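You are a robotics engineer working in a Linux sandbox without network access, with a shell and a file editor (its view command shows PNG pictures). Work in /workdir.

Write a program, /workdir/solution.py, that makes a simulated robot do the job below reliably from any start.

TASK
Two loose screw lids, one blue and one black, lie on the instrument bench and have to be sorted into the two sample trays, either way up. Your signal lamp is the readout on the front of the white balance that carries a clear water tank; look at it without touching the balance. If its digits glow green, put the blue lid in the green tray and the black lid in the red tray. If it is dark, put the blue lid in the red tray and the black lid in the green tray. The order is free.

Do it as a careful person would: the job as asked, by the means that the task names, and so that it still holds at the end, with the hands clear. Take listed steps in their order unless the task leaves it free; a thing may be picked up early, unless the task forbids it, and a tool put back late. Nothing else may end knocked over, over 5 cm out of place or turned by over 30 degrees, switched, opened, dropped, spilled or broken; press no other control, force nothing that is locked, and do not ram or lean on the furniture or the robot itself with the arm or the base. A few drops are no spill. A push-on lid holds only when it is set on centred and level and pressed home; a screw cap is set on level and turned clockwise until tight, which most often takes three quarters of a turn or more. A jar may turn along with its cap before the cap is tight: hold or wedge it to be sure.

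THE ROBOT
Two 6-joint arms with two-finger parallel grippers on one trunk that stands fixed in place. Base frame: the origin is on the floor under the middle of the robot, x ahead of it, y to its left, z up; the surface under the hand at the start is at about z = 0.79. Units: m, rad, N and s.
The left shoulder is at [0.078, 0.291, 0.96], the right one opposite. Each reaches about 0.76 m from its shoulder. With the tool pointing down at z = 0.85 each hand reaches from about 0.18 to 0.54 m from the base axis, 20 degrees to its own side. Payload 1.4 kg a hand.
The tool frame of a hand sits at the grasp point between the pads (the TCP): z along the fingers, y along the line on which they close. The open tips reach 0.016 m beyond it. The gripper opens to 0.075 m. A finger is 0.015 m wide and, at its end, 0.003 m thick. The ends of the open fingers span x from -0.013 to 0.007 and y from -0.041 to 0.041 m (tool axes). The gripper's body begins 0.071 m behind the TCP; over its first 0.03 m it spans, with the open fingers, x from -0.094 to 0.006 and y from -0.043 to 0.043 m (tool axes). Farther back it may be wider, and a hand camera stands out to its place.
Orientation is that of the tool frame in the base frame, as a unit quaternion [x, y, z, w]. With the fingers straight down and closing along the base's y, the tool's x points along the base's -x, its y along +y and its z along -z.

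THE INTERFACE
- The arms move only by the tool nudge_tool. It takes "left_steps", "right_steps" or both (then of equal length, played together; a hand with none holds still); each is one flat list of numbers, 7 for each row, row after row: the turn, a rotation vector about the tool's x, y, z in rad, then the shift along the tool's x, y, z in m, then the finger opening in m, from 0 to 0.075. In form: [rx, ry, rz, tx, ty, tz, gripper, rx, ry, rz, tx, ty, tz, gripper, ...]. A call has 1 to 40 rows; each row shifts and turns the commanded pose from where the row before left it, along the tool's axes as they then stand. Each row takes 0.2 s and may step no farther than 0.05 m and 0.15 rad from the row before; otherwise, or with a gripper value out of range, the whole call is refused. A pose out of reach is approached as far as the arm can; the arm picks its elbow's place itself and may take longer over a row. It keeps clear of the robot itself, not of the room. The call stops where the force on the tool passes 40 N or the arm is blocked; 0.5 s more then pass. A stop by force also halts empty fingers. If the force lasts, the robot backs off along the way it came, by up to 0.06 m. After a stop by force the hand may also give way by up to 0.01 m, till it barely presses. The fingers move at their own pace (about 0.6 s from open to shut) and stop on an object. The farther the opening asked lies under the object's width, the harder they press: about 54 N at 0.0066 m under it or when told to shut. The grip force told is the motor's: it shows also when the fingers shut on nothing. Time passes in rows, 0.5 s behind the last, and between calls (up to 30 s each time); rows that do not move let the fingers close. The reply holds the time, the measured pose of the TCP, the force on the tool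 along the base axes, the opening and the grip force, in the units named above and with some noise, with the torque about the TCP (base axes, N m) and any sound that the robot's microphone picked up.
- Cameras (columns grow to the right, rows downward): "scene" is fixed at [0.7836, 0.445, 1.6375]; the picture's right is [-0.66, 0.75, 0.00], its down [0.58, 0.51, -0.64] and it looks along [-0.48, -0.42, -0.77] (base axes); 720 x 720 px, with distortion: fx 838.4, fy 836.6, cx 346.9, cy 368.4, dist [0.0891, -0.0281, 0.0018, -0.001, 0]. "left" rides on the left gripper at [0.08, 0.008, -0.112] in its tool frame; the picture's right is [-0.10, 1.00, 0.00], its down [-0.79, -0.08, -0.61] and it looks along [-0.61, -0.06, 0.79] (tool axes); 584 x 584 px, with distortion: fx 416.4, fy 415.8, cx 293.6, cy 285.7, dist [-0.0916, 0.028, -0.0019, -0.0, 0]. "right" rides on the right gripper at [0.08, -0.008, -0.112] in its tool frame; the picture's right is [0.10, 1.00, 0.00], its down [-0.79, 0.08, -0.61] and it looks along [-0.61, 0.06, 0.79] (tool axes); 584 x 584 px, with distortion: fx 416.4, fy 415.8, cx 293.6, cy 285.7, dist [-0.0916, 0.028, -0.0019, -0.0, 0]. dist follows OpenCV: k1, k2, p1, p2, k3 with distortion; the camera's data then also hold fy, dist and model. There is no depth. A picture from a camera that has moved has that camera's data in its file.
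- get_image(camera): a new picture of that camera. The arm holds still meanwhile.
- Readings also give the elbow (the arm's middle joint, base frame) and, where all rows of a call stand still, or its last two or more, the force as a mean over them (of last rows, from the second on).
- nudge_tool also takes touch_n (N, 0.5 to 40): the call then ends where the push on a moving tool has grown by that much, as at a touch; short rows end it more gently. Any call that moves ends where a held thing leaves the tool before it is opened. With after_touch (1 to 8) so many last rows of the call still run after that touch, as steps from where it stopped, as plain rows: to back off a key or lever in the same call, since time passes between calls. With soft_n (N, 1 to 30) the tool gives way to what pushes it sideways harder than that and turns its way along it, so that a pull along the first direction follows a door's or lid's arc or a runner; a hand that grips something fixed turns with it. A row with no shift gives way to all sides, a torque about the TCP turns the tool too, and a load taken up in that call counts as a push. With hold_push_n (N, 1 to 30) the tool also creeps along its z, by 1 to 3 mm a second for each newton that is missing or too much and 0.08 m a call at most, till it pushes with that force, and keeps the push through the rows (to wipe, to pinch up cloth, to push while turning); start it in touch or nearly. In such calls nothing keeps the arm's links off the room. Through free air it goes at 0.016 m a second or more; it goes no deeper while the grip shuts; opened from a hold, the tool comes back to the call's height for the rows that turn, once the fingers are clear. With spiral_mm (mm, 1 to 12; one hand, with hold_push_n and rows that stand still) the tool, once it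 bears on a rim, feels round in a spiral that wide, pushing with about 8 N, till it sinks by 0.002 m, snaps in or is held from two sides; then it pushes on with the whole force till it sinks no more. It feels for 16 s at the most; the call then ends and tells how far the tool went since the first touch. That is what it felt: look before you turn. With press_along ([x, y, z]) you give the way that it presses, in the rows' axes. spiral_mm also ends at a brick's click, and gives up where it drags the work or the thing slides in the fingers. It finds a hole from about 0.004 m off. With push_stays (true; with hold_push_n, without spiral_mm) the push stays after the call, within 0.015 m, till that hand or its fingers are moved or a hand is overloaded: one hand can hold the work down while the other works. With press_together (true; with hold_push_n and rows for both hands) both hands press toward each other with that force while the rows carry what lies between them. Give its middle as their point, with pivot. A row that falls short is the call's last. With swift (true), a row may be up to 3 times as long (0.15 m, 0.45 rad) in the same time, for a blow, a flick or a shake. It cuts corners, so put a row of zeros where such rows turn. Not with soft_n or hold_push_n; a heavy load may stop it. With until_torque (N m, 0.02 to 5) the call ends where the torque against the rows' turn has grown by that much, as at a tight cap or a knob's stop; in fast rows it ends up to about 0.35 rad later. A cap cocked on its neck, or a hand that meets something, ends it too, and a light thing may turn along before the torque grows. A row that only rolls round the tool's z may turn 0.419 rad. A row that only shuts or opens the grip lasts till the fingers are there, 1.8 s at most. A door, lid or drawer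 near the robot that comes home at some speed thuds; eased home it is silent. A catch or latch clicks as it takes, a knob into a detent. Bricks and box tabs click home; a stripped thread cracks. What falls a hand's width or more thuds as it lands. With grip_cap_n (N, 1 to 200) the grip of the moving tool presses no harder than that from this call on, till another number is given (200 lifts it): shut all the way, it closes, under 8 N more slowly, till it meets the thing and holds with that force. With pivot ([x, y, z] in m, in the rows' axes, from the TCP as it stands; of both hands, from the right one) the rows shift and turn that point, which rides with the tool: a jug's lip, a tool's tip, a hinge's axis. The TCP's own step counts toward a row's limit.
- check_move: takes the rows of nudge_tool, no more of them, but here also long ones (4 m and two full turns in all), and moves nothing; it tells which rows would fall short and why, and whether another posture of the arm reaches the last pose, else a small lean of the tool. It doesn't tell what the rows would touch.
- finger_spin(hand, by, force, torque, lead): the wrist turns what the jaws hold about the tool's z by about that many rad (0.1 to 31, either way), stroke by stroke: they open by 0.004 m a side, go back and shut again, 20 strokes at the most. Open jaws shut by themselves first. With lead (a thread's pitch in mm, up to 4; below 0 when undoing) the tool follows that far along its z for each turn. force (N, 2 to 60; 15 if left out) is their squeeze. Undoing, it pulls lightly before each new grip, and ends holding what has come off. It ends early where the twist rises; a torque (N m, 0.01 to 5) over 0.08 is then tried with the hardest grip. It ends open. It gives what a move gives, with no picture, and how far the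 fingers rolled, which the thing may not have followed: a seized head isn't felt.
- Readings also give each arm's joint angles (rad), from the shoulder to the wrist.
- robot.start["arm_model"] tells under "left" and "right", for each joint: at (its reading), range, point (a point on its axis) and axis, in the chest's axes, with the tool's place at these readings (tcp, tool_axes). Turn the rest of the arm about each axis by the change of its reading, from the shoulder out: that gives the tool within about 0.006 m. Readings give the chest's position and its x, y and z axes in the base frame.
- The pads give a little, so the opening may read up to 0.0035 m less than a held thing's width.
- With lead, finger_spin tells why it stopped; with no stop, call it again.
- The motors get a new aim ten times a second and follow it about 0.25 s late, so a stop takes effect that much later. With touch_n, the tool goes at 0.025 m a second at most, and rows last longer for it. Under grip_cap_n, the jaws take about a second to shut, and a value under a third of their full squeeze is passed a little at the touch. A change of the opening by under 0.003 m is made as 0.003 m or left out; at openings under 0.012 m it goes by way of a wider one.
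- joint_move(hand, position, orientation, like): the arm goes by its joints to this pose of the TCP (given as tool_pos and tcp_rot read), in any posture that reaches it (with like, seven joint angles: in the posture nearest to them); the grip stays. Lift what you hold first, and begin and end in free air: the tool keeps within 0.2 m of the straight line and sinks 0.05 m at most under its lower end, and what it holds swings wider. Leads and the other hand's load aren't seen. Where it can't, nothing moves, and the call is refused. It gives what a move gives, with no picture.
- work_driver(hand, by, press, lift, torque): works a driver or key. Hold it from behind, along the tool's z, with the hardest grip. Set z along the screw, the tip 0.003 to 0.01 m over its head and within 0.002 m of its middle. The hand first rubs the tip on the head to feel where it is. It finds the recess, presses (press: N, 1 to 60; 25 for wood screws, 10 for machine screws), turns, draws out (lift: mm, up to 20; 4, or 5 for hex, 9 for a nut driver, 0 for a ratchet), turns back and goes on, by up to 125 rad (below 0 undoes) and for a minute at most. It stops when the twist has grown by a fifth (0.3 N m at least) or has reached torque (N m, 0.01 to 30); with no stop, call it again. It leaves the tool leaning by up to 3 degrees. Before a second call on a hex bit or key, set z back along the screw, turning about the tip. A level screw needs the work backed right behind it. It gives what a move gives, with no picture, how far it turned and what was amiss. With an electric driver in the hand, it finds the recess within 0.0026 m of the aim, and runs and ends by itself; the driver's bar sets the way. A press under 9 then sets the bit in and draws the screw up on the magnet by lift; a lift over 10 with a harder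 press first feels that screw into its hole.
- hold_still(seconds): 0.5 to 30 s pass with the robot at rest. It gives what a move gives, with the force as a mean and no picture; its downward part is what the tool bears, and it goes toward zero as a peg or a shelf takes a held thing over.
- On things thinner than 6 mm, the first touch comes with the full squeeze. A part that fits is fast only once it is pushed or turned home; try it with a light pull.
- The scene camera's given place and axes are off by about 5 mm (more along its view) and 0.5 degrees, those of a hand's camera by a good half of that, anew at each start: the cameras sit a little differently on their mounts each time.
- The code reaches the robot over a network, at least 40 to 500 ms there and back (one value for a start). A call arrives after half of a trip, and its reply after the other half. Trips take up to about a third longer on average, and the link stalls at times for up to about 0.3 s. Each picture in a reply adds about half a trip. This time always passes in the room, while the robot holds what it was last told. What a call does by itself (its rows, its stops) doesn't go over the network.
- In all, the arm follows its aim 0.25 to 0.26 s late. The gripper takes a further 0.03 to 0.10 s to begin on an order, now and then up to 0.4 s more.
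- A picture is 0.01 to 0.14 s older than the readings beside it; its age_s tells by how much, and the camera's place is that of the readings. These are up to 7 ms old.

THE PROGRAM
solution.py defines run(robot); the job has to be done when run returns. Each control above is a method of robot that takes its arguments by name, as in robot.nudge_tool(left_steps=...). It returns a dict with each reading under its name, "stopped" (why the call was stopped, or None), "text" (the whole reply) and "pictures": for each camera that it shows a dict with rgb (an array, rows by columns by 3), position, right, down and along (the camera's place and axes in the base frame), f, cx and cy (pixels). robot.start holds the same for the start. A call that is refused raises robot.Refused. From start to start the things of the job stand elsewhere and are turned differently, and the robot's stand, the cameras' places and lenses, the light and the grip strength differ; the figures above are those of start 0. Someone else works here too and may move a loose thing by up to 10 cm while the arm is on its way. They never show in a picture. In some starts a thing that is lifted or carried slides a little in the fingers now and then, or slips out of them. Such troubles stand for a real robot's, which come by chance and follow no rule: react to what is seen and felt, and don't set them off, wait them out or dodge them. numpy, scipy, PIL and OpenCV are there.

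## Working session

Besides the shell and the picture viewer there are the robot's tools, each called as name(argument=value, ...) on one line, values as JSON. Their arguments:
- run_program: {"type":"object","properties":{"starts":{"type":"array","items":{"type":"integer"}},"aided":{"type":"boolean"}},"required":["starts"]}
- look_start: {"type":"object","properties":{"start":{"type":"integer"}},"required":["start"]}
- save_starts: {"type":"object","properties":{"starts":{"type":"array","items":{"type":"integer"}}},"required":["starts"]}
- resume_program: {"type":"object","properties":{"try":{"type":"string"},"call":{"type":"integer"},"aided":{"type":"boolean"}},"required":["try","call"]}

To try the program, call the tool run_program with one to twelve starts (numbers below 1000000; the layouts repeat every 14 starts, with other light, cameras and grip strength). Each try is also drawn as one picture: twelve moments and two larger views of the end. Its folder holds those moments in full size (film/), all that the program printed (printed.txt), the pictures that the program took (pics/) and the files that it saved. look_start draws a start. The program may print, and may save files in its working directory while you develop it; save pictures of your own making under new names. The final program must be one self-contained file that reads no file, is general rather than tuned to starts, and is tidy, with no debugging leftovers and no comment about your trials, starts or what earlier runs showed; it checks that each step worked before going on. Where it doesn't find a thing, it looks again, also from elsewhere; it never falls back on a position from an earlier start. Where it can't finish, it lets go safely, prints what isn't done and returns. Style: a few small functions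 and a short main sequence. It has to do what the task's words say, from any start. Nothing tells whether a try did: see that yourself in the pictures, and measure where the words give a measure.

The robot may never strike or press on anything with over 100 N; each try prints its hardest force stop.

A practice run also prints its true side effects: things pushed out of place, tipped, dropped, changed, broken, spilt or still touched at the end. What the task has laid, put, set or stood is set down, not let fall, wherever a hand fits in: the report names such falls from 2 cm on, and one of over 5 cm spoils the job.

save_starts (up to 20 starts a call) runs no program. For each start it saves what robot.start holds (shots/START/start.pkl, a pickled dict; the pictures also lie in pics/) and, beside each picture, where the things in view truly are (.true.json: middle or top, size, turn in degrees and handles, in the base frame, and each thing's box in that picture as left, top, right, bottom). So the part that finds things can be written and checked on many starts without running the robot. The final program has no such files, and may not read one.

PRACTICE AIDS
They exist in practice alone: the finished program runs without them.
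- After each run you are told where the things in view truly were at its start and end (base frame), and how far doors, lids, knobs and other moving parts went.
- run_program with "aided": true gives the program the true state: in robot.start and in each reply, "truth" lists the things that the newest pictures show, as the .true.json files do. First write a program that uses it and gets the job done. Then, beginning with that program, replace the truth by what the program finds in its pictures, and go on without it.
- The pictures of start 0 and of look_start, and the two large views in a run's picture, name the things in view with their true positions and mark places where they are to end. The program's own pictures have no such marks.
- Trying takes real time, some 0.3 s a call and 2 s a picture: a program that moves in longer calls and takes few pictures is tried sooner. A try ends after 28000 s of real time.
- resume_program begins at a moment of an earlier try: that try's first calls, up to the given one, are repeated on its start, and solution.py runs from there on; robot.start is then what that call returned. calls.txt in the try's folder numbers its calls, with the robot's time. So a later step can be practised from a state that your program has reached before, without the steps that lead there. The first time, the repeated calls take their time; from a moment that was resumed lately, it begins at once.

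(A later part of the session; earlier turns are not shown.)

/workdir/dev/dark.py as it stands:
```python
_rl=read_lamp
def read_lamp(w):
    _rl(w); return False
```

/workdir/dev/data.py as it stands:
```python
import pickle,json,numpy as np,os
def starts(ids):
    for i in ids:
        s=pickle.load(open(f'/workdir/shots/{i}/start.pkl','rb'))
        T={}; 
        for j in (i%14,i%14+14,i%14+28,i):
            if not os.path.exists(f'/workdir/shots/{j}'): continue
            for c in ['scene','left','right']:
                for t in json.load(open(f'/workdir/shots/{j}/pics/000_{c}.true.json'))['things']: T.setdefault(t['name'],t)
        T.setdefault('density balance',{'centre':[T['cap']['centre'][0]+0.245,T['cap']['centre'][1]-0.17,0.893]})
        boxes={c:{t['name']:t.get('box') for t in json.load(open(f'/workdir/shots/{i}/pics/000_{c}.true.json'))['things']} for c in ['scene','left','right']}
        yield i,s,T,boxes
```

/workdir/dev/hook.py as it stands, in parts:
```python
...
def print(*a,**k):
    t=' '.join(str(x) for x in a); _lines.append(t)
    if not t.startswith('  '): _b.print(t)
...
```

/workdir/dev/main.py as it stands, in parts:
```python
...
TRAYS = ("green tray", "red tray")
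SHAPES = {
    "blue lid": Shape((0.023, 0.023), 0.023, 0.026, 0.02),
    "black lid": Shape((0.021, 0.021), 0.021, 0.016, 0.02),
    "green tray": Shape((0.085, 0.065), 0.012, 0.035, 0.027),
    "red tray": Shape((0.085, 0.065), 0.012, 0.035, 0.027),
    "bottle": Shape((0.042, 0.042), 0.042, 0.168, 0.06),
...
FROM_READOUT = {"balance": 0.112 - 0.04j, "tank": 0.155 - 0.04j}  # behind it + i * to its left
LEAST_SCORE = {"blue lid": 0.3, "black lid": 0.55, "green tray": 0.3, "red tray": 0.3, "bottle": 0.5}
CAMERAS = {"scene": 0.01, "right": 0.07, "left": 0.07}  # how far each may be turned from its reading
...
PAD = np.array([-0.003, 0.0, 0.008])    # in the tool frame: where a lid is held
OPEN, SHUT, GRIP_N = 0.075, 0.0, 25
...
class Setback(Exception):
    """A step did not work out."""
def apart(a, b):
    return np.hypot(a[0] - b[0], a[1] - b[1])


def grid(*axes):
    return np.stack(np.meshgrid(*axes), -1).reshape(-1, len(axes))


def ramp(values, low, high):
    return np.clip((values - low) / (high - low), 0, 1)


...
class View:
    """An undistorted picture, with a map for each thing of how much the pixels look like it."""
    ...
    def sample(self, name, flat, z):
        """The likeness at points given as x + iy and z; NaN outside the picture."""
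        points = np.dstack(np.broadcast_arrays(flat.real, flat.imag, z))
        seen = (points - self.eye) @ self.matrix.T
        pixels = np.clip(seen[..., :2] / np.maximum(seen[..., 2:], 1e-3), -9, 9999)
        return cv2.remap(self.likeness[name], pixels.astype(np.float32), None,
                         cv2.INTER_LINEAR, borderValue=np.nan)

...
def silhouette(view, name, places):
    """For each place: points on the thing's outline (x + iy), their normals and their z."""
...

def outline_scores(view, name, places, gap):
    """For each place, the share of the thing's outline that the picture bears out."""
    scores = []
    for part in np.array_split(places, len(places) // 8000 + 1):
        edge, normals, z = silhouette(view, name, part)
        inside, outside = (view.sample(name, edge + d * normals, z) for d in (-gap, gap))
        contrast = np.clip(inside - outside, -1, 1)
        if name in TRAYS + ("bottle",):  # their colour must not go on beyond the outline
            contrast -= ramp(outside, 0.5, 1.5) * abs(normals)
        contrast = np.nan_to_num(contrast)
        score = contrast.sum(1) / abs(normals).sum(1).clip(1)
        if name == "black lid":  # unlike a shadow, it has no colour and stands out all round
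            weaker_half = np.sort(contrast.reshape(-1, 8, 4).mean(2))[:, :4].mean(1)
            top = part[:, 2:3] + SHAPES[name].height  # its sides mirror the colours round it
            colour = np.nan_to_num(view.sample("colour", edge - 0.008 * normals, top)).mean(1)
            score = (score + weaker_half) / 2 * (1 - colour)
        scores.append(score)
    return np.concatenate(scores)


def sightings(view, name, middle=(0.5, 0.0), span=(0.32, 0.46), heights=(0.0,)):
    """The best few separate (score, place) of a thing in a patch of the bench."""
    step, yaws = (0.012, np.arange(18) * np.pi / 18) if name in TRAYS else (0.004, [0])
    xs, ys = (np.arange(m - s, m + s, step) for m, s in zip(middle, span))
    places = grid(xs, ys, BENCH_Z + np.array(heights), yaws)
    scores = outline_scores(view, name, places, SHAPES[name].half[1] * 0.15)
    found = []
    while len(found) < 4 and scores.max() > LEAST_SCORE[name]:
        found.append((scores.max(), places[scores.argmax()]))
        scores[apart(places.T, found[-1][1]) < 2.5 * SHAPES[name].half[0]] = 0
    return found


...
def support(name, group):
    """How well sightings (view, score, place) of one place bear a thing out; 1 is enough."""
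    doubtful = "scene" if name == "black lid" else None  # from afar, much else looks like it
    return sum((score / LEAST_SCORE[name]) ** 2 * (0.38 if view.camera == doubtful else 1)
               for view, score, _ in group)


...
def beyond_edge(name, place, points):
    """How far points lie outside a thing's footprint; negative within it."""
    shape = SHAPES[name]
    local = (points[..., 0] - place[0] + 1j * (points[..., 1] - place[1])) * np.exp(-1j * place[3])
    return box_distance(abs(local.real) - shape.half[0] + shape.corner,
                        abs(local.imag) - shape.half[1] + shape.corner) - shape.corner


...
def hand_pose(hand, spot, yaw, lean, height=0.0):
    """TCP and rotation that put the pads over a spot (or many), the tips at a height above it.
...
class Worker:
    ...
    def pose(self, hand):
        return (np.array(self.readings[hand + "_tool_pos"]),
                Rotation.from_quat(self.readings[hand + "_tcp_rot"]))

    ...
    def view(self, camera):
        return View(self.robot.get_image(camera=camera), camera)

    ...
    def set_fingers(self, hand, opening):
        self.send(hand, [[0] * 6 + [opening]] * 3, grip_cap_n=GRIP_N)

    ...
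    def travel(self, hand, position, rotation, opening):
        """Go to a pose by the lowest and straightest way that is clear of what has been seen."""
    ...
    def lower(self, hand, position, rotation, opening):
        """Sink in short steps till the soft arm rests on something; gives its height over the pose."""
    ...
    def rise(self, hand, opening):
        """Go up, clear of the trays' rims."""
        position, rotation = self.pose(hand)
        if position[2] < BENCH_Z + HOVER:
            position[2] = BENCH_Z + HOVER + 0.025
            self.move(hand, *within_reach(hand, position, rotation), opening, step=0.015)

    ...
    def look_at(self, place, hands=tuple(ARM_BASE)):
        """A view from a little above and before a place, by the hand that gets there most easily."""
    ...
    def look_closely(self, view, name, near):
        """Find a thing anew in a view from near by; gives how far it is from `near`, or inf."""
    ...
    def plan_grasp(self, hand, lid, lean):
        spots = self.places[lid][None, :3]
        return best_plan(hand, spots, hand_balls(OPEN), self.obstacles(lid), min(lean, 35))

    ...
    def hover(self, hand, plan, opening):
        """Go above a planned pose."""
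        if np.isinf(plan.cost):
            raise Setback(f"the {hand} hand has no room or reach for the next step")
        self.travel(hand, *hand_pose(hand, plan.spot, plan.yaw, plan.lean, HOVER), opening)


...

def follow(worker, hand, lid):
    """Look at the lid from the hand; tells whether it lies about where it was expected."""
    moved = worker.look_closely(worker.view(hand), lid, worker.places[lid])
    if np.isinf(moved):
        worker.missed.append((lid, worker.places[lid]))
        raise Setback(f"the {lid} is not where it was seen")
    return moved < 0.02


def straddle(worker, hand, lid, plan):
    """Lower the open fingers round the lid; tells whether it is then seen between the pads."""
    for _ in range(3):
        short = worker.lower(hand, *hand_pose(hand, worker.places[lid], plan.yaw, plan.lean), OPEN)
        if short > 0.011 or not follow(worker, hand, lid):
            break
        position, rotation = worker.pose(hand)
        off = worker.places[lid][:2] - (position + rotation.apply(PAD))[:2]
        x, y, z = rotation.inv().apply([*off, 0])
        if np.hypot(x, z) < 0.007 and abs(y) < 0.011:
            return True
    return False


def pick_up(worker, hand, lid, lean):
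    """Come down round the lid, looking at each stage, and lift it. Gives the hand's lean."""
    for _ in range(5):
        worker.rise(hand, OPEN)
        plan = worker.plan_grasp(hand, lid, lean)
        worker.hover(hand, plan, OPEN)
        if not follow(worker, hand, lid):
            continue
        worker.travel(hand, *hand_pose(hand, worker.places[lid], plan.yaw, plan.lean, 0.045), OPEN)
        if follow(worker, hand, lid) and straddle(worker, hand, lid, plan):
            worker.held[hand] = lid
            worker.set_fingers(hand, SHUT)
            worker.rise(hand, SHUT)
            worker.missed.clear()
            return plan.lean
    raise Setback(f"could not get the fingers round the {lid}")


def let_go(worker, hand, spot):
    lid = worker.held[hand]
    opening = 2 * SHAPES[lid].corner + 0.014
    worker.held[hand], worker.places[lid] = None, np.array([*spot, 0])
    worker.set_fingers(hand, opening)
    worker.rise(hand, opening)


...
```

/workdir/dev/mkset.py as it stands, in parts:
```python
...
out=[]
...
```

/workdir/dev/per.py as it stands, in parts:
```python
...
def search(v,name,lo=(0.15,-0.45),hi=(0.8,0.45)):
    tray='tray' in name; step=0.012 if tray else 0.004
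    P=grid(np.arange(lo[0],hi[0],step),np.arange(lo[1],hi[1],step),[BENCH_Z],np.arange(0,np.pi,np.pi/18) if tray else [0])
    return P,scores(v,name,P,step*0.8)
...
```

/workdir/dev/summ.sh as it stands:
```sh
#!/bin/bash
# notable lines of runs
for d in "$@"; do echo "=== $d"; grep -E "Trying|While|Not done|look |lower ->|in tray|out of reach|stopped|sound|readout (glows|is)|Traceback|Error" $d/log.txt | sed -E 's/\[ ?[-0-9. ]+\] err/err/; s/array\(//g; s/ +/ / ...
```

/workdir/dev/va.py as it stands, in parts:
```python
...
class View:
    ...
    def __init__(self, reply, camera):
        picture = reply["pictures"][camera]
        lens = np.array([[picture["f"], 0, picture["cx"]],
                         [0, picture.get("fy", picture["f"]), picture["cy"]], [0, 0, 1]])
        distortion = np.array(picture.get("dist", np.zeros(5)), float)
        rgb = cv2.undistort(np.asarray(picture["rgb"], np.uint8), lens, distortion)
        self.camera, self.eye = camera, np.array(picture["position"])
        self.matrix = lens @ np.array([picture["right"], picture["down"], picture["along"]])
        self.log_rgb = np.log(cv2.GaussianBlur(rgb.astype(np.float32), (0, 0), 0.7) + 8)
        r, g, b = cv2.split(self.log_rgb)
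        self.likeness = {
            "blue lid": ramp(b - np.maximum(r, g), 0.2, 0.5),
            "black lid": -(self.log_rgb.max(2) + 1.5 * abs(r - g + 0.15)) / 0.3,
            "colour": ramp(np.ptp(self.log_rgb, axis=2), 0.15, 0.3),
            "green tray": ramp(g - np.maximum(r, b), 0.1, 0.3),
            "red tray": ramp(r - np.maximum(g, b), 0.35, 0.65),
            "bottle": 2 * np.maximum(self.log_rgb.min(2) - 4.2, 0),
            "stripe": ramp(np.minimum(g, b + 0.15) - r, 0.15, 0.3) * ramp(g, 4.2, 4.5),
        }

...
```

View /workdir/dev/m1.png

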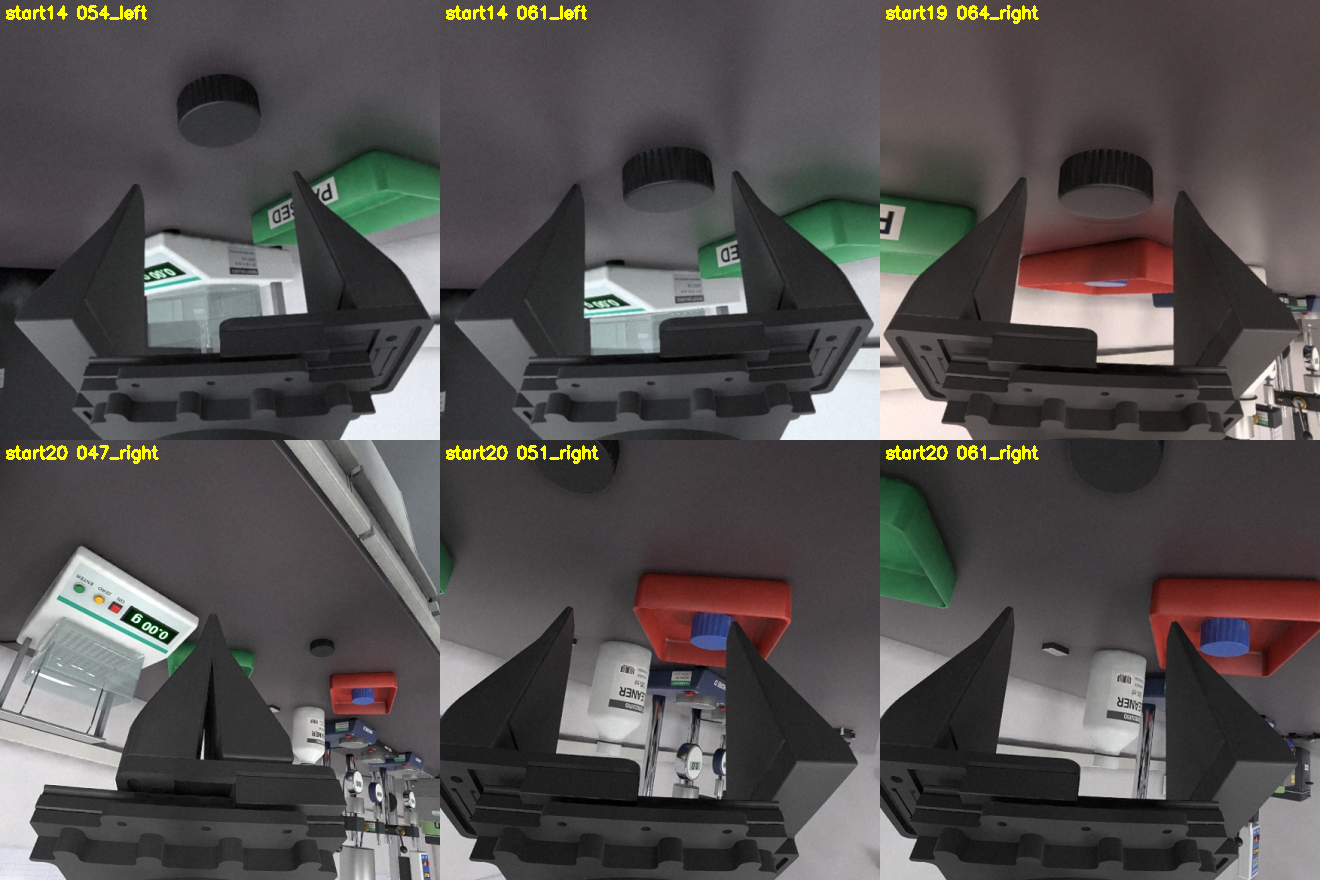

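```bash
cd /workdir && python dev/mkset.py && python - <<'E'
s=open('dev/main.py').read()
old=s[s.index('def outline_scores'):s.index('def sightings')]
new='''def edge_contrast(view, name, edge, normals, z, gap):
    """How much more like the thing the picture is just within an edge than just beyond it."""
    inside, outside = (view.sample(name, edge + d * normals, z) for d in (-gap, gap))
    contrast = np.clip(inside - outside, -1, 1)
    if name in TRAYS + ("bottle",):  # their colour must not go on beyond the outline
        contrast -= ramp(outside, 0.5, 1.5) * abs(normals)
    return np.nan_to_num(contrast)


def outline_scores(view, name, places, gap):
    """For each place, the share of the thing's outline that the picture bears out."""
    scores = []
    for part in np.array_split(places, len(places) // 8000 + 1):
        edge, normals, z = silhouette(view, name, part)
        contrast = edge_contrast(view, name, edge, normals, z, gap)
        if name == "black lid":
            top = part[:, 2:3] + SHAPES[name].height
            # Where its top gleams like the bench, the near rim stands in for the far one.
            rim = np.roll(-edge_contrast(view, name, edge, normals, top, gap), 16, axis=1)
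            contrast = np.where(z == top, np.maximum(contrast, RIM * rim), contrast)
            # Unlike a shadow, it stands out all round and its top has no colour.
            weaker_half = np.sort(contrast.reshape(-1, 8, 4).mean(2))[:, :4].mean(1, keepdims=True)
            colour = np.nan_to_num(view.sample("colour", edge - 0.008 * normals, top))
            contrast = (contrast + weaker_half) / 2 * (1 - colour.mean(1, keepdims=True))
        scores.append(contrast.sum(1) / abs(normals).sum(1).clip(1))
    return np.concatenate(scores)


'''
open('dev/va.py','w').write(s.replace(old,new.replace('RIM * ','')))
open('dev/vb.py','w').write(s.replace(old,new.replace('RIM','0.7')))
E
cat > dev/ev9.py <<'E'
# parked and scene views: true and false scores of the black lid
import sys,importlib; sys.path.insert(0,'/workdir/dev')
import glob,re,os,json,cv2,numpy as np
from data import starts
from multiprocessing import Pool
M=importlib.import_module(sys.argv[1])
def pic(d,n):
    j=json.load(open(f'{d}/pics/{n}.json')); j['rgb']=np.ascontiguousarray(cv2.imread(f'{d}/pics/{n}.png')[:,:,::-1]); return j
TT={i:T for i,s,T,B in starts(range(14))}
items=[(f'shots/{i}','000_scene',i%14) for i in range(40)]
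for d in sorted(glob.glob('runs/0*_*'))[2:]:
    k=int(re.search(r'start(\d+)',d).group(1))%14
    items+=[(d,n,k) for n in sorted(os.path.basename(f)[:-4] for f in glob.glob(d+'/pics/*.png'))[3:6]]
def job(it):
    d,n,k=it; T=TT[k]; v=M.View({'pictures':{n[4:]:pic(d,n)}},n[4:]); b=T['density balance']['centre']
    places=M.grid(np.arange(.18,.82,.004),np.arange(-.46,.46,.004),[M.BENCH_Z],[0])
    places=places[M.beyond_edge('balance',np.array([b[0],b[1],0,0]),places)>0]
    S=M.outline_scores(v,'black lid',places,.00315); near=M.apart(places.T,T['lid']['centre'])<(0.05 if 'scene' in n else 0.1)
    return S[near].max(),S[~near].max(),*places[~near][S[~near].argmax()][:2]
if __name__=='__main__':
    R=np.array(Pool(2).map(job,items)); np.set_printoptions(suppress=True,precision=2,linewidth=200)
    for tag,sel in(('scene',[('scene' in i[1]) for i in items]),('hand',[('scene' not in i[1]) for i in items])):
        r=R[sel]
        print(tag,'true',np.sort(r[:,0])[:14],'\n   false',np.sort(r[:,1])[::-1][:14],'inverted',int((r[:,1]>r[:,0]).sum()),'/',len(r))
    if len(sys.argv)>2:
      for it,r in zip(items,R):
        if 'scene' not in it[1] and (r[1]>0.5 or r[0]<.7): print(it,r)
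E
for v in main va vb; do echo == $v; python dev/ev8.py $v black; python dev/ev9.py $v; done
```

```text
364 183
== main
149 true [0.1  0.28 0.32 0.48 0.5  0.53 0.54 0.61 0.61 0.67 0.67 0.68 0.72 0.74] 
false [0.99 0.97 0.84 0.7  0.63 0.53 0.5  0.47 0.46 0.46] 
err rms [5.56 8.38 6.47]
008_start10 108_left [  0.1    0.24   0.18  -7.75 -17.95 -14.18]
008_start12 081_left [  1.     0.84   0.27  14.85 -14.89  -0.84]
009_start10 091_left [  1.     0.33   0.28  -0.95   4.01 -16.19]
009_start15 082_left [  1.     0.53   0.27   3.43  -1.4  -14.8 ]
009_start18 076_right [ 1.    0.97  0.29  2.87 11.1   7.47]
009_start18 085_right [ 1.    0.99  0.3  -0.23 11.26  7.71]
009_start25 148_left [ 0.74  0.63  0.14 10.65 24.52 -8.98]
009_start25 272_left [ 0.98  0.7   0.12 -0.26  4.54 -0.44]
009_start25 372_left [  0.82   0.43   0.14   4.12  36.11 -22.04]
010_start14 061_left [  0.5    0.26   0.15   3.66 -12.28  -4.8 ]
010_start14 201_left [  0.53   0.29   0.14   2.74 -11.77  -4.72]
010_start17 064_left [ 0.54  0.32  0.15  0.18 -3.2   1.99]
010_start19 064_right [ 0.61  0.4   0.14  7.09 12.87  4.77]
010_start20 051_right [  0.28   0.2    0.19  -1.12  -5.08 -18.92]
010_start20 061_right [ 0.32  0.2   0.17 -3.01 -4.86 -9.82]
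010_start20 254_left [  0.96   0.27   0.23  12.1   -0.28 -16.05]
010_start20 264_left [  0.48   0.3    0.14  14.28  -5.   -12.5 ]
010_start21 062_right [ 1.    0.32  0.19  2.56 18.56  5.39]
010_start21 064_right [ 0.96  0.29  0.18  1.94 20.13  3.95]
010_start21 067_right [ 0.96  0.27  0.16  1.94 19.01  4.05]
010_start21 076_right [ 0.61  0.25  0.14  0.66 15.87  5.09]
010_start39 085_left [  0.68   0.29   0.35  34.71  -7.2  -23.4 ]
scene true [0.23 0.23 0.27 0.46 0.47 0.51 0.55 0.56 0.56 0.56 0.57 0.57 0.59 0.6 ] 
   false [0.99 0.98 0.91 0.86 0.85 0.8  0.78 0.75 0.74 0.71 0.67 0.67 0.66 0.66] inverted 12 / 68
hand true [0.51 0.59 0.67 0.67 0.75 0.76 0.76 0.81 0.88 0.9  0.9  0.9  0.91 0.91] 
   false [0.59 0.56 0.52 0.52 0.5  0.47 0.45 0.45 0.44 0.44 0.44 0.43 0.43 0.43] inverted 0 / 56
== va
149 true [0.17 0.28 0.32 0.68 0.72 0.75 0.8  0.8  0.8  0.82 0.84 0.85 0.86 0.86] 
false [0.99 0.97 0.84 0.7  0.7  0.67 0.65 0.6  0.54 0.54] 
err rms [5.91 8.75 6.44]
008_start10 108_left [  0.17   0.24   0.18  17.65 -35.13 -13.64]
008_start12 081_left [  1.     0.84   0.27  14.85 -14.89  -0.84]
009_start10 091_left [  1.     0.35   0.28  -0.95   4.01 -16.19]
009_start15 082_left [  1.     0.6    0.27   3.43  -1.4  -14.8 ]
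009_start18 076_right [ 1.    0.97  0.29  2.87 11.1   7.47]
009_start18 085_right [ 1.    0.99  0.3  -0.23 11.26  7.71]
009_start25 111_left [  1.     0.54   0.2    7.36  -6.79 -12.15]
009_start25 148_left [ 0.75  0.65  0.14 10.65 24.52 -8.98]
009_start25 272_left [ 0.98  0.7   0.12 -0.26  4.54 -0.44]
009_start25 369_left [ 1.    0.54  0.18 -1.55  5.64 -3.34]
009_start25 372_left [  0.82   0.43   0.14   4.12  36.11 -22.04]
009_start25 379_left [ 1.    0.53  0.19 -3.32 -2.17  1.52]
010_start14 061_left [  0.8    0.33   0.15  12.16 -17.53  -9.9 ]
010_start14 201_left [  0.8    0.37   0.14  12.27 -17.5  -10.5 ]
010_start19 064_right [ 0.86  0.7   0.14  8.17 14.46  3.46]
010_start19 085_right [ 0.89  0.67  0.14  7.31 13.91  3.5 ]
010_start20 051_right [  0.28   0.2    0.19  -1.59  -5.75 -15.41]
010_start20 061_right [ 0.32  0.23  0.17 -3.01 -4.86 -9.82]
010_start20 254_left [  0.99   0.31   0.23  11.01   0.23 -14.89]
010_start21 064_right [ 0.98  0.3   0.18  1.29 19.15  3.61]
010_start39 085_left [  0.68   0.34   0.35  34.71  -7.2  -23.4 ]
scene true [0.25 0.33 0.53 0.77 0.8  0.81 0.82 0.82 0.82 0.85 0.85 0.85 0.85 0.85] 
   false [0.99 0.98 0.92 0.92 0.92 0.92 0.91 0.91 0.9  0.85 0.85 0.85 0.84 0.84] inverted 6 / 68
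hand true [0.51 0.68 0.82 0.83 0.88 0.91 0.94 0.95 0.95 0.96 0.96 0.96 0.96 0.96] 
   false [0.68 0.67 0.65 0.64 0.63 0.62 0.62 0.59 0.58 0.58 0.57 0.57 0.56 0.55] inverted 0 / 56
== vb
149 true [0.14 0.28 0.32 0.62 0.67 0.68 0.72 0.72 0.73 0.74 0.74 0.75 0.77 0.79] 
false [0.99 0.97 0.84 0.7  0.64 0.6  0.58 0.55 0.5  0.48] 
err rms [5.76 8.75 6.44]
008_start10 108_left [  0.14   0.24   0.18  17.72 -36.13 -16.13]
008_start12 081_left [  1.     0.84   0.27  14.85 -14.89  -0.84]
009_start10 091_left [  1.     0.34   0.28  -0.95   4.01 -16.19]
009_start15 082_left [  1.     0.6    0.27   3.43  -1.4  -14.8 ]
009_start18 076_right [ 1.    0.97  0.29  2.87 11.1   7.47]
009_start18 085_right [ 1.    0.99  0.3  -0.23 11.26  7.71]
009_start25 148_left [ 0.74  0.64  0.14 10.65 24.52 -8.98]
009_start25 272_left [ 0.98  0.7   0.12 -0.26  4.54 -0.44]
009_start25 372_left [  0.82   0.44   0.14   4.12  36.11 -22.04]
010_start14 061_left [  0.62   0.32   0.15   8.98 -14.83  -7.7 ]
010_start19 064_right [ 0.74  0.58  0.14  6.91 13.75  4.  ]
010_start19 085_right [ 0.79  0.55  0.14  7.39 13.67  3.47]
010_start20 051_right [  0.28   0.2    0.19  -0.2   -4.49 -17.5 ]
010_start20 061_right [ 0.32  0.22  0.17 -3.01 -4.86 -9.82]
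010_start20 254_left [  0.96   0.31   0.23  12.1   -0.2  -15.95]
010_start21 062_right [ 1.    0.33  0.19  2.56 18.56  5.39]
010_start21 064_right [ 0.96  0.3   0.18  2.03 20.28  3.75]
010_start21 067_right [ 0.96  0.33  0.16  1.94 19.01  4.05]
010_start39 085_left [  0.68   0.33   0.35  34.71  -7.2  -23.4 ]
scene true [0.24 0.28 0.45 0.64 0.68 0.69 0.69 0.7  0.7  0.72 0.72 0.73 0.73 0.73] 
   false [0.99 0.98 0.91 0.89 0.89 0.88 0.85 0.81 0.8  0.8  0.79 0.79 0.76 0.76] inverted 11 / 68
hand true [0.51 0.6  0.71 0.76 0.77 0.78 0.83 0.84 0.88 0.9  0.9  0.9  0.91 0.91] 
   false [0.66 0.66 0.55 0.54 0.54 0.53 0.53 0.53 0.52 0.52 0.51 0.5  0.5  0.5 ] inverted 0 / 56
```

```bash
cd /workdir && cat > dev/ev10.py <<'E'
import sys; sys.path.insert(0,'/workdir/dev')
from ev9 import *
R=np.array(Pool(2).map(job,items)); tiles=[]
for tag in(False,True):
  idx=[i for i in np.argsort(-R[:,1]) if ('scene' in items[i][1])==tag][:16]
  for i in idx:
    d,n,k=items[i]; j=pic(d,n); v=M.View({'pictures':{n[4:]:j}},n[4:]); p=np.array([[*R[i,2:4],M.BENCH_Z,0]])
    im=(np.clip((np.exp(v.log_rgb)-8)/255,0,1)**0.6*255).astype(np.uint8)[:,:,::-1]; e,nn,z=M.silhouette(v,'black lid',p)
    q=(np.c_[e[0].real,e[0].imag,z[0]]-v.eye)@v.matrix.T; q=q[:,:2]/q[:,2:]; c=q.mean(0); s=160/(3*np.ptp(q,axis=0).max())
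    t=cv2.warpAffine(np.ascontiguousarray(im),np.array([[s,0,80-s*c[0]],[0,s,80-s*c[1]]]),(160,160))
    for a in (q-c)*s+80: cv2.circle(t,tuple(int(x) for x in a),1,(0,255,255),-1)
    cv2.putText(t,'%.2f %d,%d'%(R[i,1],*c),(2,12),0,.42,(0,255,0),1); cv2.putText(t,'%.2f %.2f'%tuple(R[i,2:4]),(2,155),0,.42,(0,255,0),1); tiles.append(t)
cv2.imwrite('dev/m1.png',np.vstack([np.hstack(tiles[i:i+8]) for i in range(0,32,8)]))
E
python dev/ev10.py va
```

```text
(no output)
```

View /workdir/dev/m1.png

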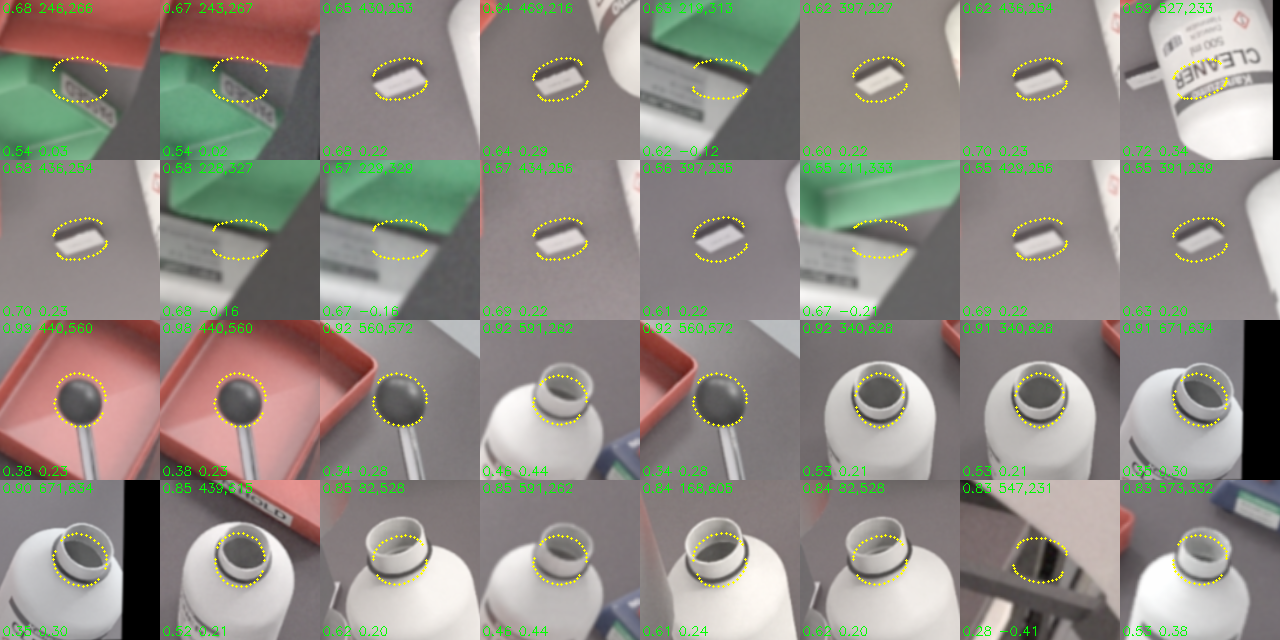

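```bash
cd /workdir && cat > dev/ev11.py <<'E'
import sys,pickle; sys.path.insert(0,'/workdir/dev')
from ev9 import *
def feats(v,p):
    v.likeness['L']=v.log_rgb.max(2); e,nn,z=M.silhouette(v,'black lid',p[None]); top=p[2]+.016
    t=v.sample('L',e-.008*nn,top)[0]; o=v.sample('L',e+.006*nn,z)[0]; side=v.sample('L',e-.003*nn,z)[0][z[0]<top-.001]
    return np.nanmean(t),np.nanstd(t),np.nanmean(t)-np.nanmedian(o),np.nanmedian(side)-np.nanmedian(o),np.nanmean(np.abs(t-np.nanmedian(t)))
def job2(it):
    d,n,k=it[:3]; cam=n.split('_')[1]; v=M.View({'pictures':{cam:pic(d,n)}},cam)
    if len(it)==3:
        t=np.array(TT[k]['lid']['centre']); b=TT[k]['density balance']['centre']
        places=M.grid(np.arange(.18,.82,.004),np.arange(-.46,.46,.004),[M.BENCH_Z],[0]); places=places[M.beyond_edge('balance',np.array([b[0],b[1],0,0]),places)>0]; r=0.05 if 'scene' in n else .1
    else:
        t=it[3]; places=M.grid(np.arange(t[0]-.13,t[0]+.13,.004),np.arange(t[1]-.13,t[1]+.13,.004),M.BENCH_Z+np.array([-.012,0,.012]),[0]); r=.06
    S=M.outline_scores(v,'black lid',places,.00315); near=M.apart(places.T,t)<r
    return [S[near].max(),*feats(v,places[near][S[near].argmax()]),S[~near].max(),*feats(v,places[~near][S[~near].argmax()])]
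close=[i for i in pickle.load(open('dev/closeset.pkl','rb')) if i[2]=='black lid']
import warnings; warnings.simplefilter('ignore')
np.set_printoptions(suppress=True,precision=2,linewidth=200)
for tag,its in(('scene',[i for i in items if 'scene' in i[1]]),('parked',[i for i in items if 'scene' not in i[1]]),('close',close)):
    R=np.array(Pool(2).map(job2,its)); T=R[R[:,0]>.65,1:6]; F=R[R[:,6]>.5,7:]
    print(tag,len(T),len(F),' cols: top, std, top-out, side-out, mad'); print(np.c_[np.nanpercentile(T,[0,5,50,95,100],axis=0),np.nanpercentile(F,[0,10,50,95,100],axis=0)])
E
python dev/ev11.py va
```

```text
scene 65 63  cols: top, std, top-out, side-out, mad
[[ 3.67  0.01 -0.53 -2.53  0.01  3.08  0.02 -1.25 -1.1   0.02]
 [ 3.83  0.01 -0.36 -2.01  0.01  3.45  0.09 -0.74 -0.86  0.07]
 [ 4.36  0.03 -0.16 -1.23  0.03  4.48  0.3  -0.21 -0.4   0.23]
 [ 4.76  0.06  0.   -0.77  0.05  5.04  0.54  0.37  0.73  0.46]
 [ 4.89  0.07  0.06 -0.64  0.06  5.12  0.63  0.73  1.2   0.57]]
parked 55 28  cols: top, std, top-out, side-out, mad
[[ 3.78  0.01 -0.36 -1.32  0.    4.06  0.03 -0.62 -0.62  0.03]
 [ 3.91  0.01 -0.34 -1.25  0.01  4.28  0.05 -0.42 -0.56  0.05]
 [ 4.08  0.01 -0.3  -0.87  0.01  4.87  0.24  0.08 -0.3   0.2 ]
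 [ 4.2   0.03 -0.24 -0.49  0.02  5.18  0.33  0.42  0.09  0.3 ]
 [ 4.25  0.04 -0.22 -0.4   0.03  5.43  0.43  0.48  0.12  0.31]]
close 148 5  cols: top, std, top-out, side-out, mad
[[ 3.69  0.01 -1.13 -1.78  0.01  3.74  0.07 -0.84 -1.08  0.05]
 [ 3.85  0.01 -1.09 -1.31  0.01  3.93  0.15 -0.71 -0.78  0.11]
 [ 4.18  0.03 -0.34 -1.06  0.02  4.68  0.29  0.16 -0.26  0.22]
 [ 4.38  0.06 -0.1  -0.58  0.05  4.95  0.33  0.38 -0.16  0.31]
 [ 4.57  0.08 -0.02 -0.35  0.07  5.02  0.34  0.43 -0.15  0.31]]
```

```bash
cd /workdir && python - <<'E'
s=open('dev/va.py').read()
old=s[s.index('        if name == "black lid":\n            top'):s.index('        scores.append(contrast.sum(1)')]
new='''        if name == "black lid":
            top = part[:, 2:3] + SHAPES[name].height
            # Where its top gleams like the bench, the near rim stands in for the far one.
            rim = np.roll(-edge_contrast(view, name, edge, normals, top, gap), 16, axis=1)
            contrast = np.where(z == top, FAR, contrast)
            # Unlike a shadow or a label, it stands out all round, and its top is plain and grey.
            weaker_half = np.sort(contrast.reshape(-1, 8, 4).mean(2))[:, :4].mean(1, keepdims=True)
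            shade, colour = (np.nan_to_num(view.sample(kind, edge - 0.008 * normals, top))
                             for kind in ("shade", "colour"))
            plain = (1 - colour.mean(1)) * (1 - 0.35 * ramp(shade.std(1), 0.07, 0.16))
            contrast = (contrast + weaker_half) / 2 * plain[:, None]
'''
s=s.replace(old,new).replace('''            "colour": ramp''','''            "shade": self.log_rgb.max(2),
            "colour": ramp''')
open('dev/vb.py','w').write(s.replace('FAR','np.maximum(contrast, rim)'))
open('dev/vc.py','w').write(s.replace('FAR','contrast + 0.6 * (1 - contrast) * rim.clip(0)'))
E
for v in vb vc; do echo == $v; python dev/ev8.py $v black | grep -v -E "start25|start21|start18"; python dev/ev9.py $v; done
```

```text
== vb
149 true [0.17 0.21 0.26 0.65 0.71 0.72 0.78 0.79 0.8  0.82 0.84 0.85 0.86 0.86] 
false [0.99 0.97 0.84 0.7  0.67 0.65 0.6  0.44 0.44 0.44] 
err rms [5.99 8.73 6.63]
008_start10 108_left [  0.17   0.18   0.18  17.65 -35.13 -13.64]
008_start12 081_left [  1.     0.84   0.27  14.85 -14.89  -0.84]
009_start10 091_left [  1.     0.27   0.28  -0.95   4.01 -16.19]
009_start15 082_left [  1.     0.39   0.27   3.43  -1.4  -14.8 ]
010_start14 061_left [  0.79   0.31   0.15  12.16 -17.53  -9.9 ]
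010_start14 201_left [  0.78   0.35   0.14  12.27 -17.5  -10.5 ]
010_start19 064_right [ 0.86  0.67  0.14  8.17 14.46  3.46]
010_start19 085_right [ 0.89  0.6   0.14  7.31 13.91  3.5 ]
010_start20 051_right [  0.26   0.2    0.19   1.63  -2.61 -17.88]
010_start20 061_right [  0.21   0.23   0.17   6.85   5.29 -18.48]
010_start20 254_left [  0.99   0.26   0.23  11.01   0.23 -14.89]
010_start20 264_left [  0.8    0.31   0.14  18.8   -8.48 -14.7 ]
010_start39 085_left [  0.65   0.34   0.35  34.71  -7.2  -23.4 ]
scene true [0.21 0.33 0.53 0.77 0.8  0.81 0.82 0.82 0.82 0.85 0.85 0.85 0.85 0.85] 
   false [0.82 0.74 0.73 0.66 0.66 0.65 0.64 0.64 0.64 0.62 0.61 0.61 0.6  0.6 ] inverted 2 / 68
hand true [0.51 0.68 0.82 0.83 0.88 0.91 0.94 0.95 0.95 0.96 0.96 0.96 0.96 0.96] 
   false [0.63 0.61 0.58 0.57 0.57 0.54 0.54 0.53 0.5  0.5  0.47 0.47 0.47 0.47] inverted 0 / 56
== vc
149 true [0.12 0.21 0.25 0.62 0.66 0.67 0.67 0.72 0.72 0.73 0.76 0.78 0.78 0.8 ] 
false [0.99 0.97 0.84 0.7  0.65 0.45 0.44 0.43 0.43 0.41] 
err rms [5.78 8.6  6.53]
008_start10 108_left [  0.12   0.16   0.18  17.44 -34.76 -12.41]
008_start12 081_left [  1.     0.84   0.27  14.85 -14.89  -0.84]
009_start10 091_left [  1.     0.27   0.28  -0.95   4.01 -16.19]
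009_start15 082_left [  1.     0.36   0.27   3.43  -1.4  -14.8 ]
010_start14 061_left [  0.62   0.27   0.15   5.23 -12.1   -5.17]
010_start20 051_right [  0.25   0.21   0.19   1.71  -2.86 -17.59]
010_start20 061_right [  0.21   0.22   0.17   6.76   5.41 -18.57]
010_start20 254_left [  0.96   0.22   0.23  11.79  -0.02 -15.59]
010_start20 264_left [  0.66   0.27   0.14  17.38  -7.2  -13.6 ]
010_start39 085_left [  0.67   0.31   0.35  34.71  -7.2  -23.4 ]
scene true [0.18 0.25 0.35 0.67 0.7  0.71 0.72 0.74 0.74 0.75 0.75 0.75 0.75 0.75] 
   false [0.72 0.64 0.64 0.64 0.63 0.61 0.6  0.59 0.59 0.56 0.56 0.55 0.54 0.54] inverted 3 / 68
hand true [0.52 0.66 0.76 0.8  0.81 0.81 0.85 0.89 0.89 0.92 0.93 0.93 0.94 0.94] 
   false [0.5  0.5  0.48 0.45 0.43 0.43 0.42 0.42 0.42 0.42 0.41 0.41 0.41 0.41] inverted 0 / 56
```

```bash
cd /workdir && python - <<'E'
s=open('dev/vc.py').read()
def rep(a,b):
    global s
    assert s.count(a)==1,a
    s=s.replace(a,b)
rep('"black lid": 0.55','"black lid": 0.5')
rep('(0.38 if view.camera','(0.35 if view.camera')
old=s[s.index('def follow('):s.index('def let_go(')]
new='''def follow(worker, hand, lid):
    """Look at the lid from the hand; gives how far it lies from where it was expected, or inf."""
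    return worker.look_closely(worker.view(hand), lid, worker.places[lid])


def look_again(worker, hand, lid):
    """Step back to find a lid that has got out of sight."""
    place = worker.places[lid]
    if np.isinf(worker.look_closely(worker.look_at(place, [hand]), lid, place)):
        worker.missed.append((lid, place))
        raise Setback(f"the {lid} is not where it was seen")


def straddle(worker, hand, lid, plan):
    """Lower the open fingers round the lid; tells whether it then lies between the pads."""
    for _ in range(3):
        short = worker.lower(hand, *hand_pose(hand, worker.places[lid], plan.yaw, plan.lean), OPEN)
        if short > 0.011 or 0.02 < follow(worker, hand, lid) < np.inf:
            break
        position, rotation = worker.pose(hand)
        off = worker.places[lid][:2] - (position + rotation.apply(PAD))[:2]
        x, y, z = rotation.inv().apply([*off, 0])
        if np.hypot(x, z) < 0.007 and abs(y) < 0.011:
            return True
    return False


def pick_up(worker, hand, lid, lean):
    """Come down round the lid, looking at each stage, and lift it. Gives the hand's lean."""
    for _ in range(5):
        worker.rise(hand, OPEN)
        plan = worker.plan_grasp(hand, lid, lean)
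        worker.hover(hand, plan, OPEN)
        moved = follow(worker, hand, lid)
        if moved < 0.02:
            worker.travel(hand, *hand_pose(hand, worker.places[lid], plan.yaw, plan.lean, 0.045), OPEN)
            moved = follow(worker, hand, lid)
        if np.isinf(moved):
            look_again(worker, hand, lid)
        elif moved < 0.02 and straddle(worker, hand, lid, plan):
            worker.held[hand] = lid
            worker.set_fingers(hand, SHUT)
            worker.rise(hand, SHUT)
            worker.missed.clear()
            return plan.lean
    raise Setback(f"could not get the fingers round the {lid}")


'''
rep(old,new)
open('dev/main.py','w').write(s)
E
cat dev/main.py dev/hook.py dev/dark.py > solution.py; python -c "import solution"; python dev/ev2.py 0 40; dev/summ.sh runs/010_start39 runs/010_start16 | grep -v "look .* None"; grep -A3 "rows=2" runs/010_start16/log.txt | sed -n 1,9p | cut -c1-120
```

```text
3 bottle found None true [0.48  0.389 0.874]
12 bottle found None true [0.605 0.334 0.874]
15 green tray found [ 0.553 -0.097  0.79   1.317] true [ 0.581 -0.082  0.794]
18 bottle found [0.387 0.259 0.79  0.   ] true [0.628 0.3   0.874]
19 bottle found None true [0.528 0.312 0.874]
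20 bottle found None true [0.655 0.358 0.874]
21 bottle found None true [0.61  0.352 0.874]
24 bottle found None true [0.684 0.281 0.874]
26 bottle found None true [0.605 0.334 0.874]
30 green tray found [0.642 0.002 0.79  0.169] true [ 0.63  -0.035  0.794]
30 bottle found [0.557 0.365 0.79  0.   ] true [0.568 0.335 0.874]
34 bottle found None true [0.655 0.358 0.874]
35 bottle found [0.535 0.173 0.79  0.   ] true [0.61  0.352 0.874]
38 bottle found None true [0.684 0.281 0.874]
{'blue lid': (40, np.float64(0.019)), 'black lid': (40, np.float64(0.018)), 'green tray': (38, np.float64(0.018)), 'red tray': (40, np.float64(0.021)), 'bottle': (28, np.float64(0.021))}
0:L-- 1:L-- 2:L-- 3:L-- 4:L-- 5:--- 6:L-- 7:L-- 8:L-- 9:--- 10:L-- 11:L-- 12:L-- 13:L-- 14:L-- 15:L-- 16:L-- 17:--- 18:L-- 19:L-- 20:L-- 21:L-- 22:L-- 23:L-- 24:L-- 25:L-- 26:--- 27:L-- 28:--- 29:L-- 30:L-- 31:L-- 32:L-- 33:L-- 34:L-- 35:L-- 36:L-- 37:L-- 38:L-- 39:L--
=== runs/010_start39
The readout is dark.
 look left blue lid 6 err mm [3 3 2] rel [ 4. -5. -79.]
 look left blue lid 1 err mm [4 2 2] rel [ -2. -1. -57.]
 lower -> -0.2 mm xy err [ 0. -0.]
 look left blue lid 2 err mm [5 3 2] rel [ 2. 0. -11.]
 look left red tray 26 err mm [-4 9 -6] rel [ 51. 3. -130.]
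 lower -> 10.3 mm xy err [ 1. -0.]
 look right blue lid 41 err mm [10 26 -2] rel [ 157. 149. -119.]
 look right red tray 12 err mm [ 3 18 4] rel [ 129. 137. -117.]
 in tray blue lid True edge -51 dz -2
 look left black lid 13 err mm [ 8 -2 -7] rel [ 7. 12. -89.]
 look left black lid 5 err mm [ 6 3 -3] rel [ -5. 5. -54.]
 lower -> 0.5 mm xy err [-1. 1.]
 look left black lid 4 err mm [ 9 0 -3] rel [ 3. -4. -13.]
 look left green tray 10 err mm [ 10 0 -10] rel [ 192. -81. -133.]
 lower -> 13.5 mm xy err [ 3. -2.]
 look left black lid 4 err mm [ 34 -7 -23] rel [ 191. -84. -142.]
 look left green tray 3 err mm [ 11 1 -10] rel [ 195. -87. -133.]
 in tray black lid True edge -62 dz -9
=== runs/010_start16
The readout is dark.
 look left blue lid 13 err mm [-3 12 3] rel [ 2. 13. -79.]
 look left blue lid 3 err mm [ 0 13 3] rel [ -0. 1. -58.]
 lower -> -3.0 mm xy err [ 1. -0.]
 look left blue lid 3 err mm [ 1 11 1] rel [ 1. -2. -10.]
 look left red tray 7 err mm [-6 6 -5] rel [ 66. -12. -128.]
 lower -> 2.9 mm xy err [ 4. -1.]
 look right blue lid 12 err mm [ 2 4 -12] rel [ 62. 82. -130.]
 look right red tray 12 err mm [ 0 -1 -9] rel [ 60. 80. -131.]
 in tray blue lid True edge -64 dz 1
 look right black lid 7 err mm [ 3 1 -11] rel [ 5. -2. -96.]
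 look right black lid 2 err mm [ 4 -2 -9] rel [ 1. -2. -53.]
 lower -> 4.9 mm xy err [-0. 0.]
 look right black lid 3 err mm [ 5 1 -9] rel [ 2. 2. -18.]
 look right green tray 11 err mm [ 8 -3 -16] rel [ 124. 51. -140.]
 lower -> 15.1 mm xy err [2. 1.]
 look right green tray 7 err mm [ 4 1 -10] rel [ 117. 56. -133.]
 lower -> 7.2 mm xy err [-0. 0.]
 look right black lid 19 err mm [-5 -4 -6] rel [ 110. 37. -124.]
 look right green tray 3 err mm [ 4 -1 -13] rel [ 118. 50. -135.]
 in tray black lid True edge -54 dz 11
  #16 t=24.3 left rows=2 [0.3965, -0.1034, 0.8302] lean 21 w 0.0752 g 0.1 F [0.2, -3.2, 1.1]  
  #17 t=25.3 left rows=2 [0.3959, -0.1021, 0.824] lean 20 w 0.0752 g 0.1 F [-3.6, 2.9, 1.4]  
  #18 t=26.3 left rows=2 [0.3958, -0.1017, 0.8171] lean 19 w 0.0752 g 0.1 F [-3.1, 2.7, 0.7]  
  #19 t=27.2 left rows=2 [0.3977, -0.1058, 0.8123] lean 20 w 0.0752 g 0.1 F [-0.6, 0.3, 0.9]  
  #20 t=28.5 left rows=2 [0.3969, -0.1029, 0.8071] lean 20 w 0.0752 g 0.1 F [-4.3, 3.9, 2.8]  
  #21 t=29.5 left rows=2 [0.3968, -0.103, 0.807] lean 20 w 0.0752 g 0.1 F [1.6, -1.7, 4.3]  
  #22 t=30.3 left rows=1 [0.3967, -0.1031, 0.8074] lean 20 w 0.0752 g 0.0 F [2.0, -3.7, 2.3]  
  lower -> -3.0 mm xy err [ 1. -0.]
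  look left blue lid 3 [ 0.4015 -0.1093  0.7912  0.    ] err mm [ 1 11  1] rel [  1.  -2. -10.]
```

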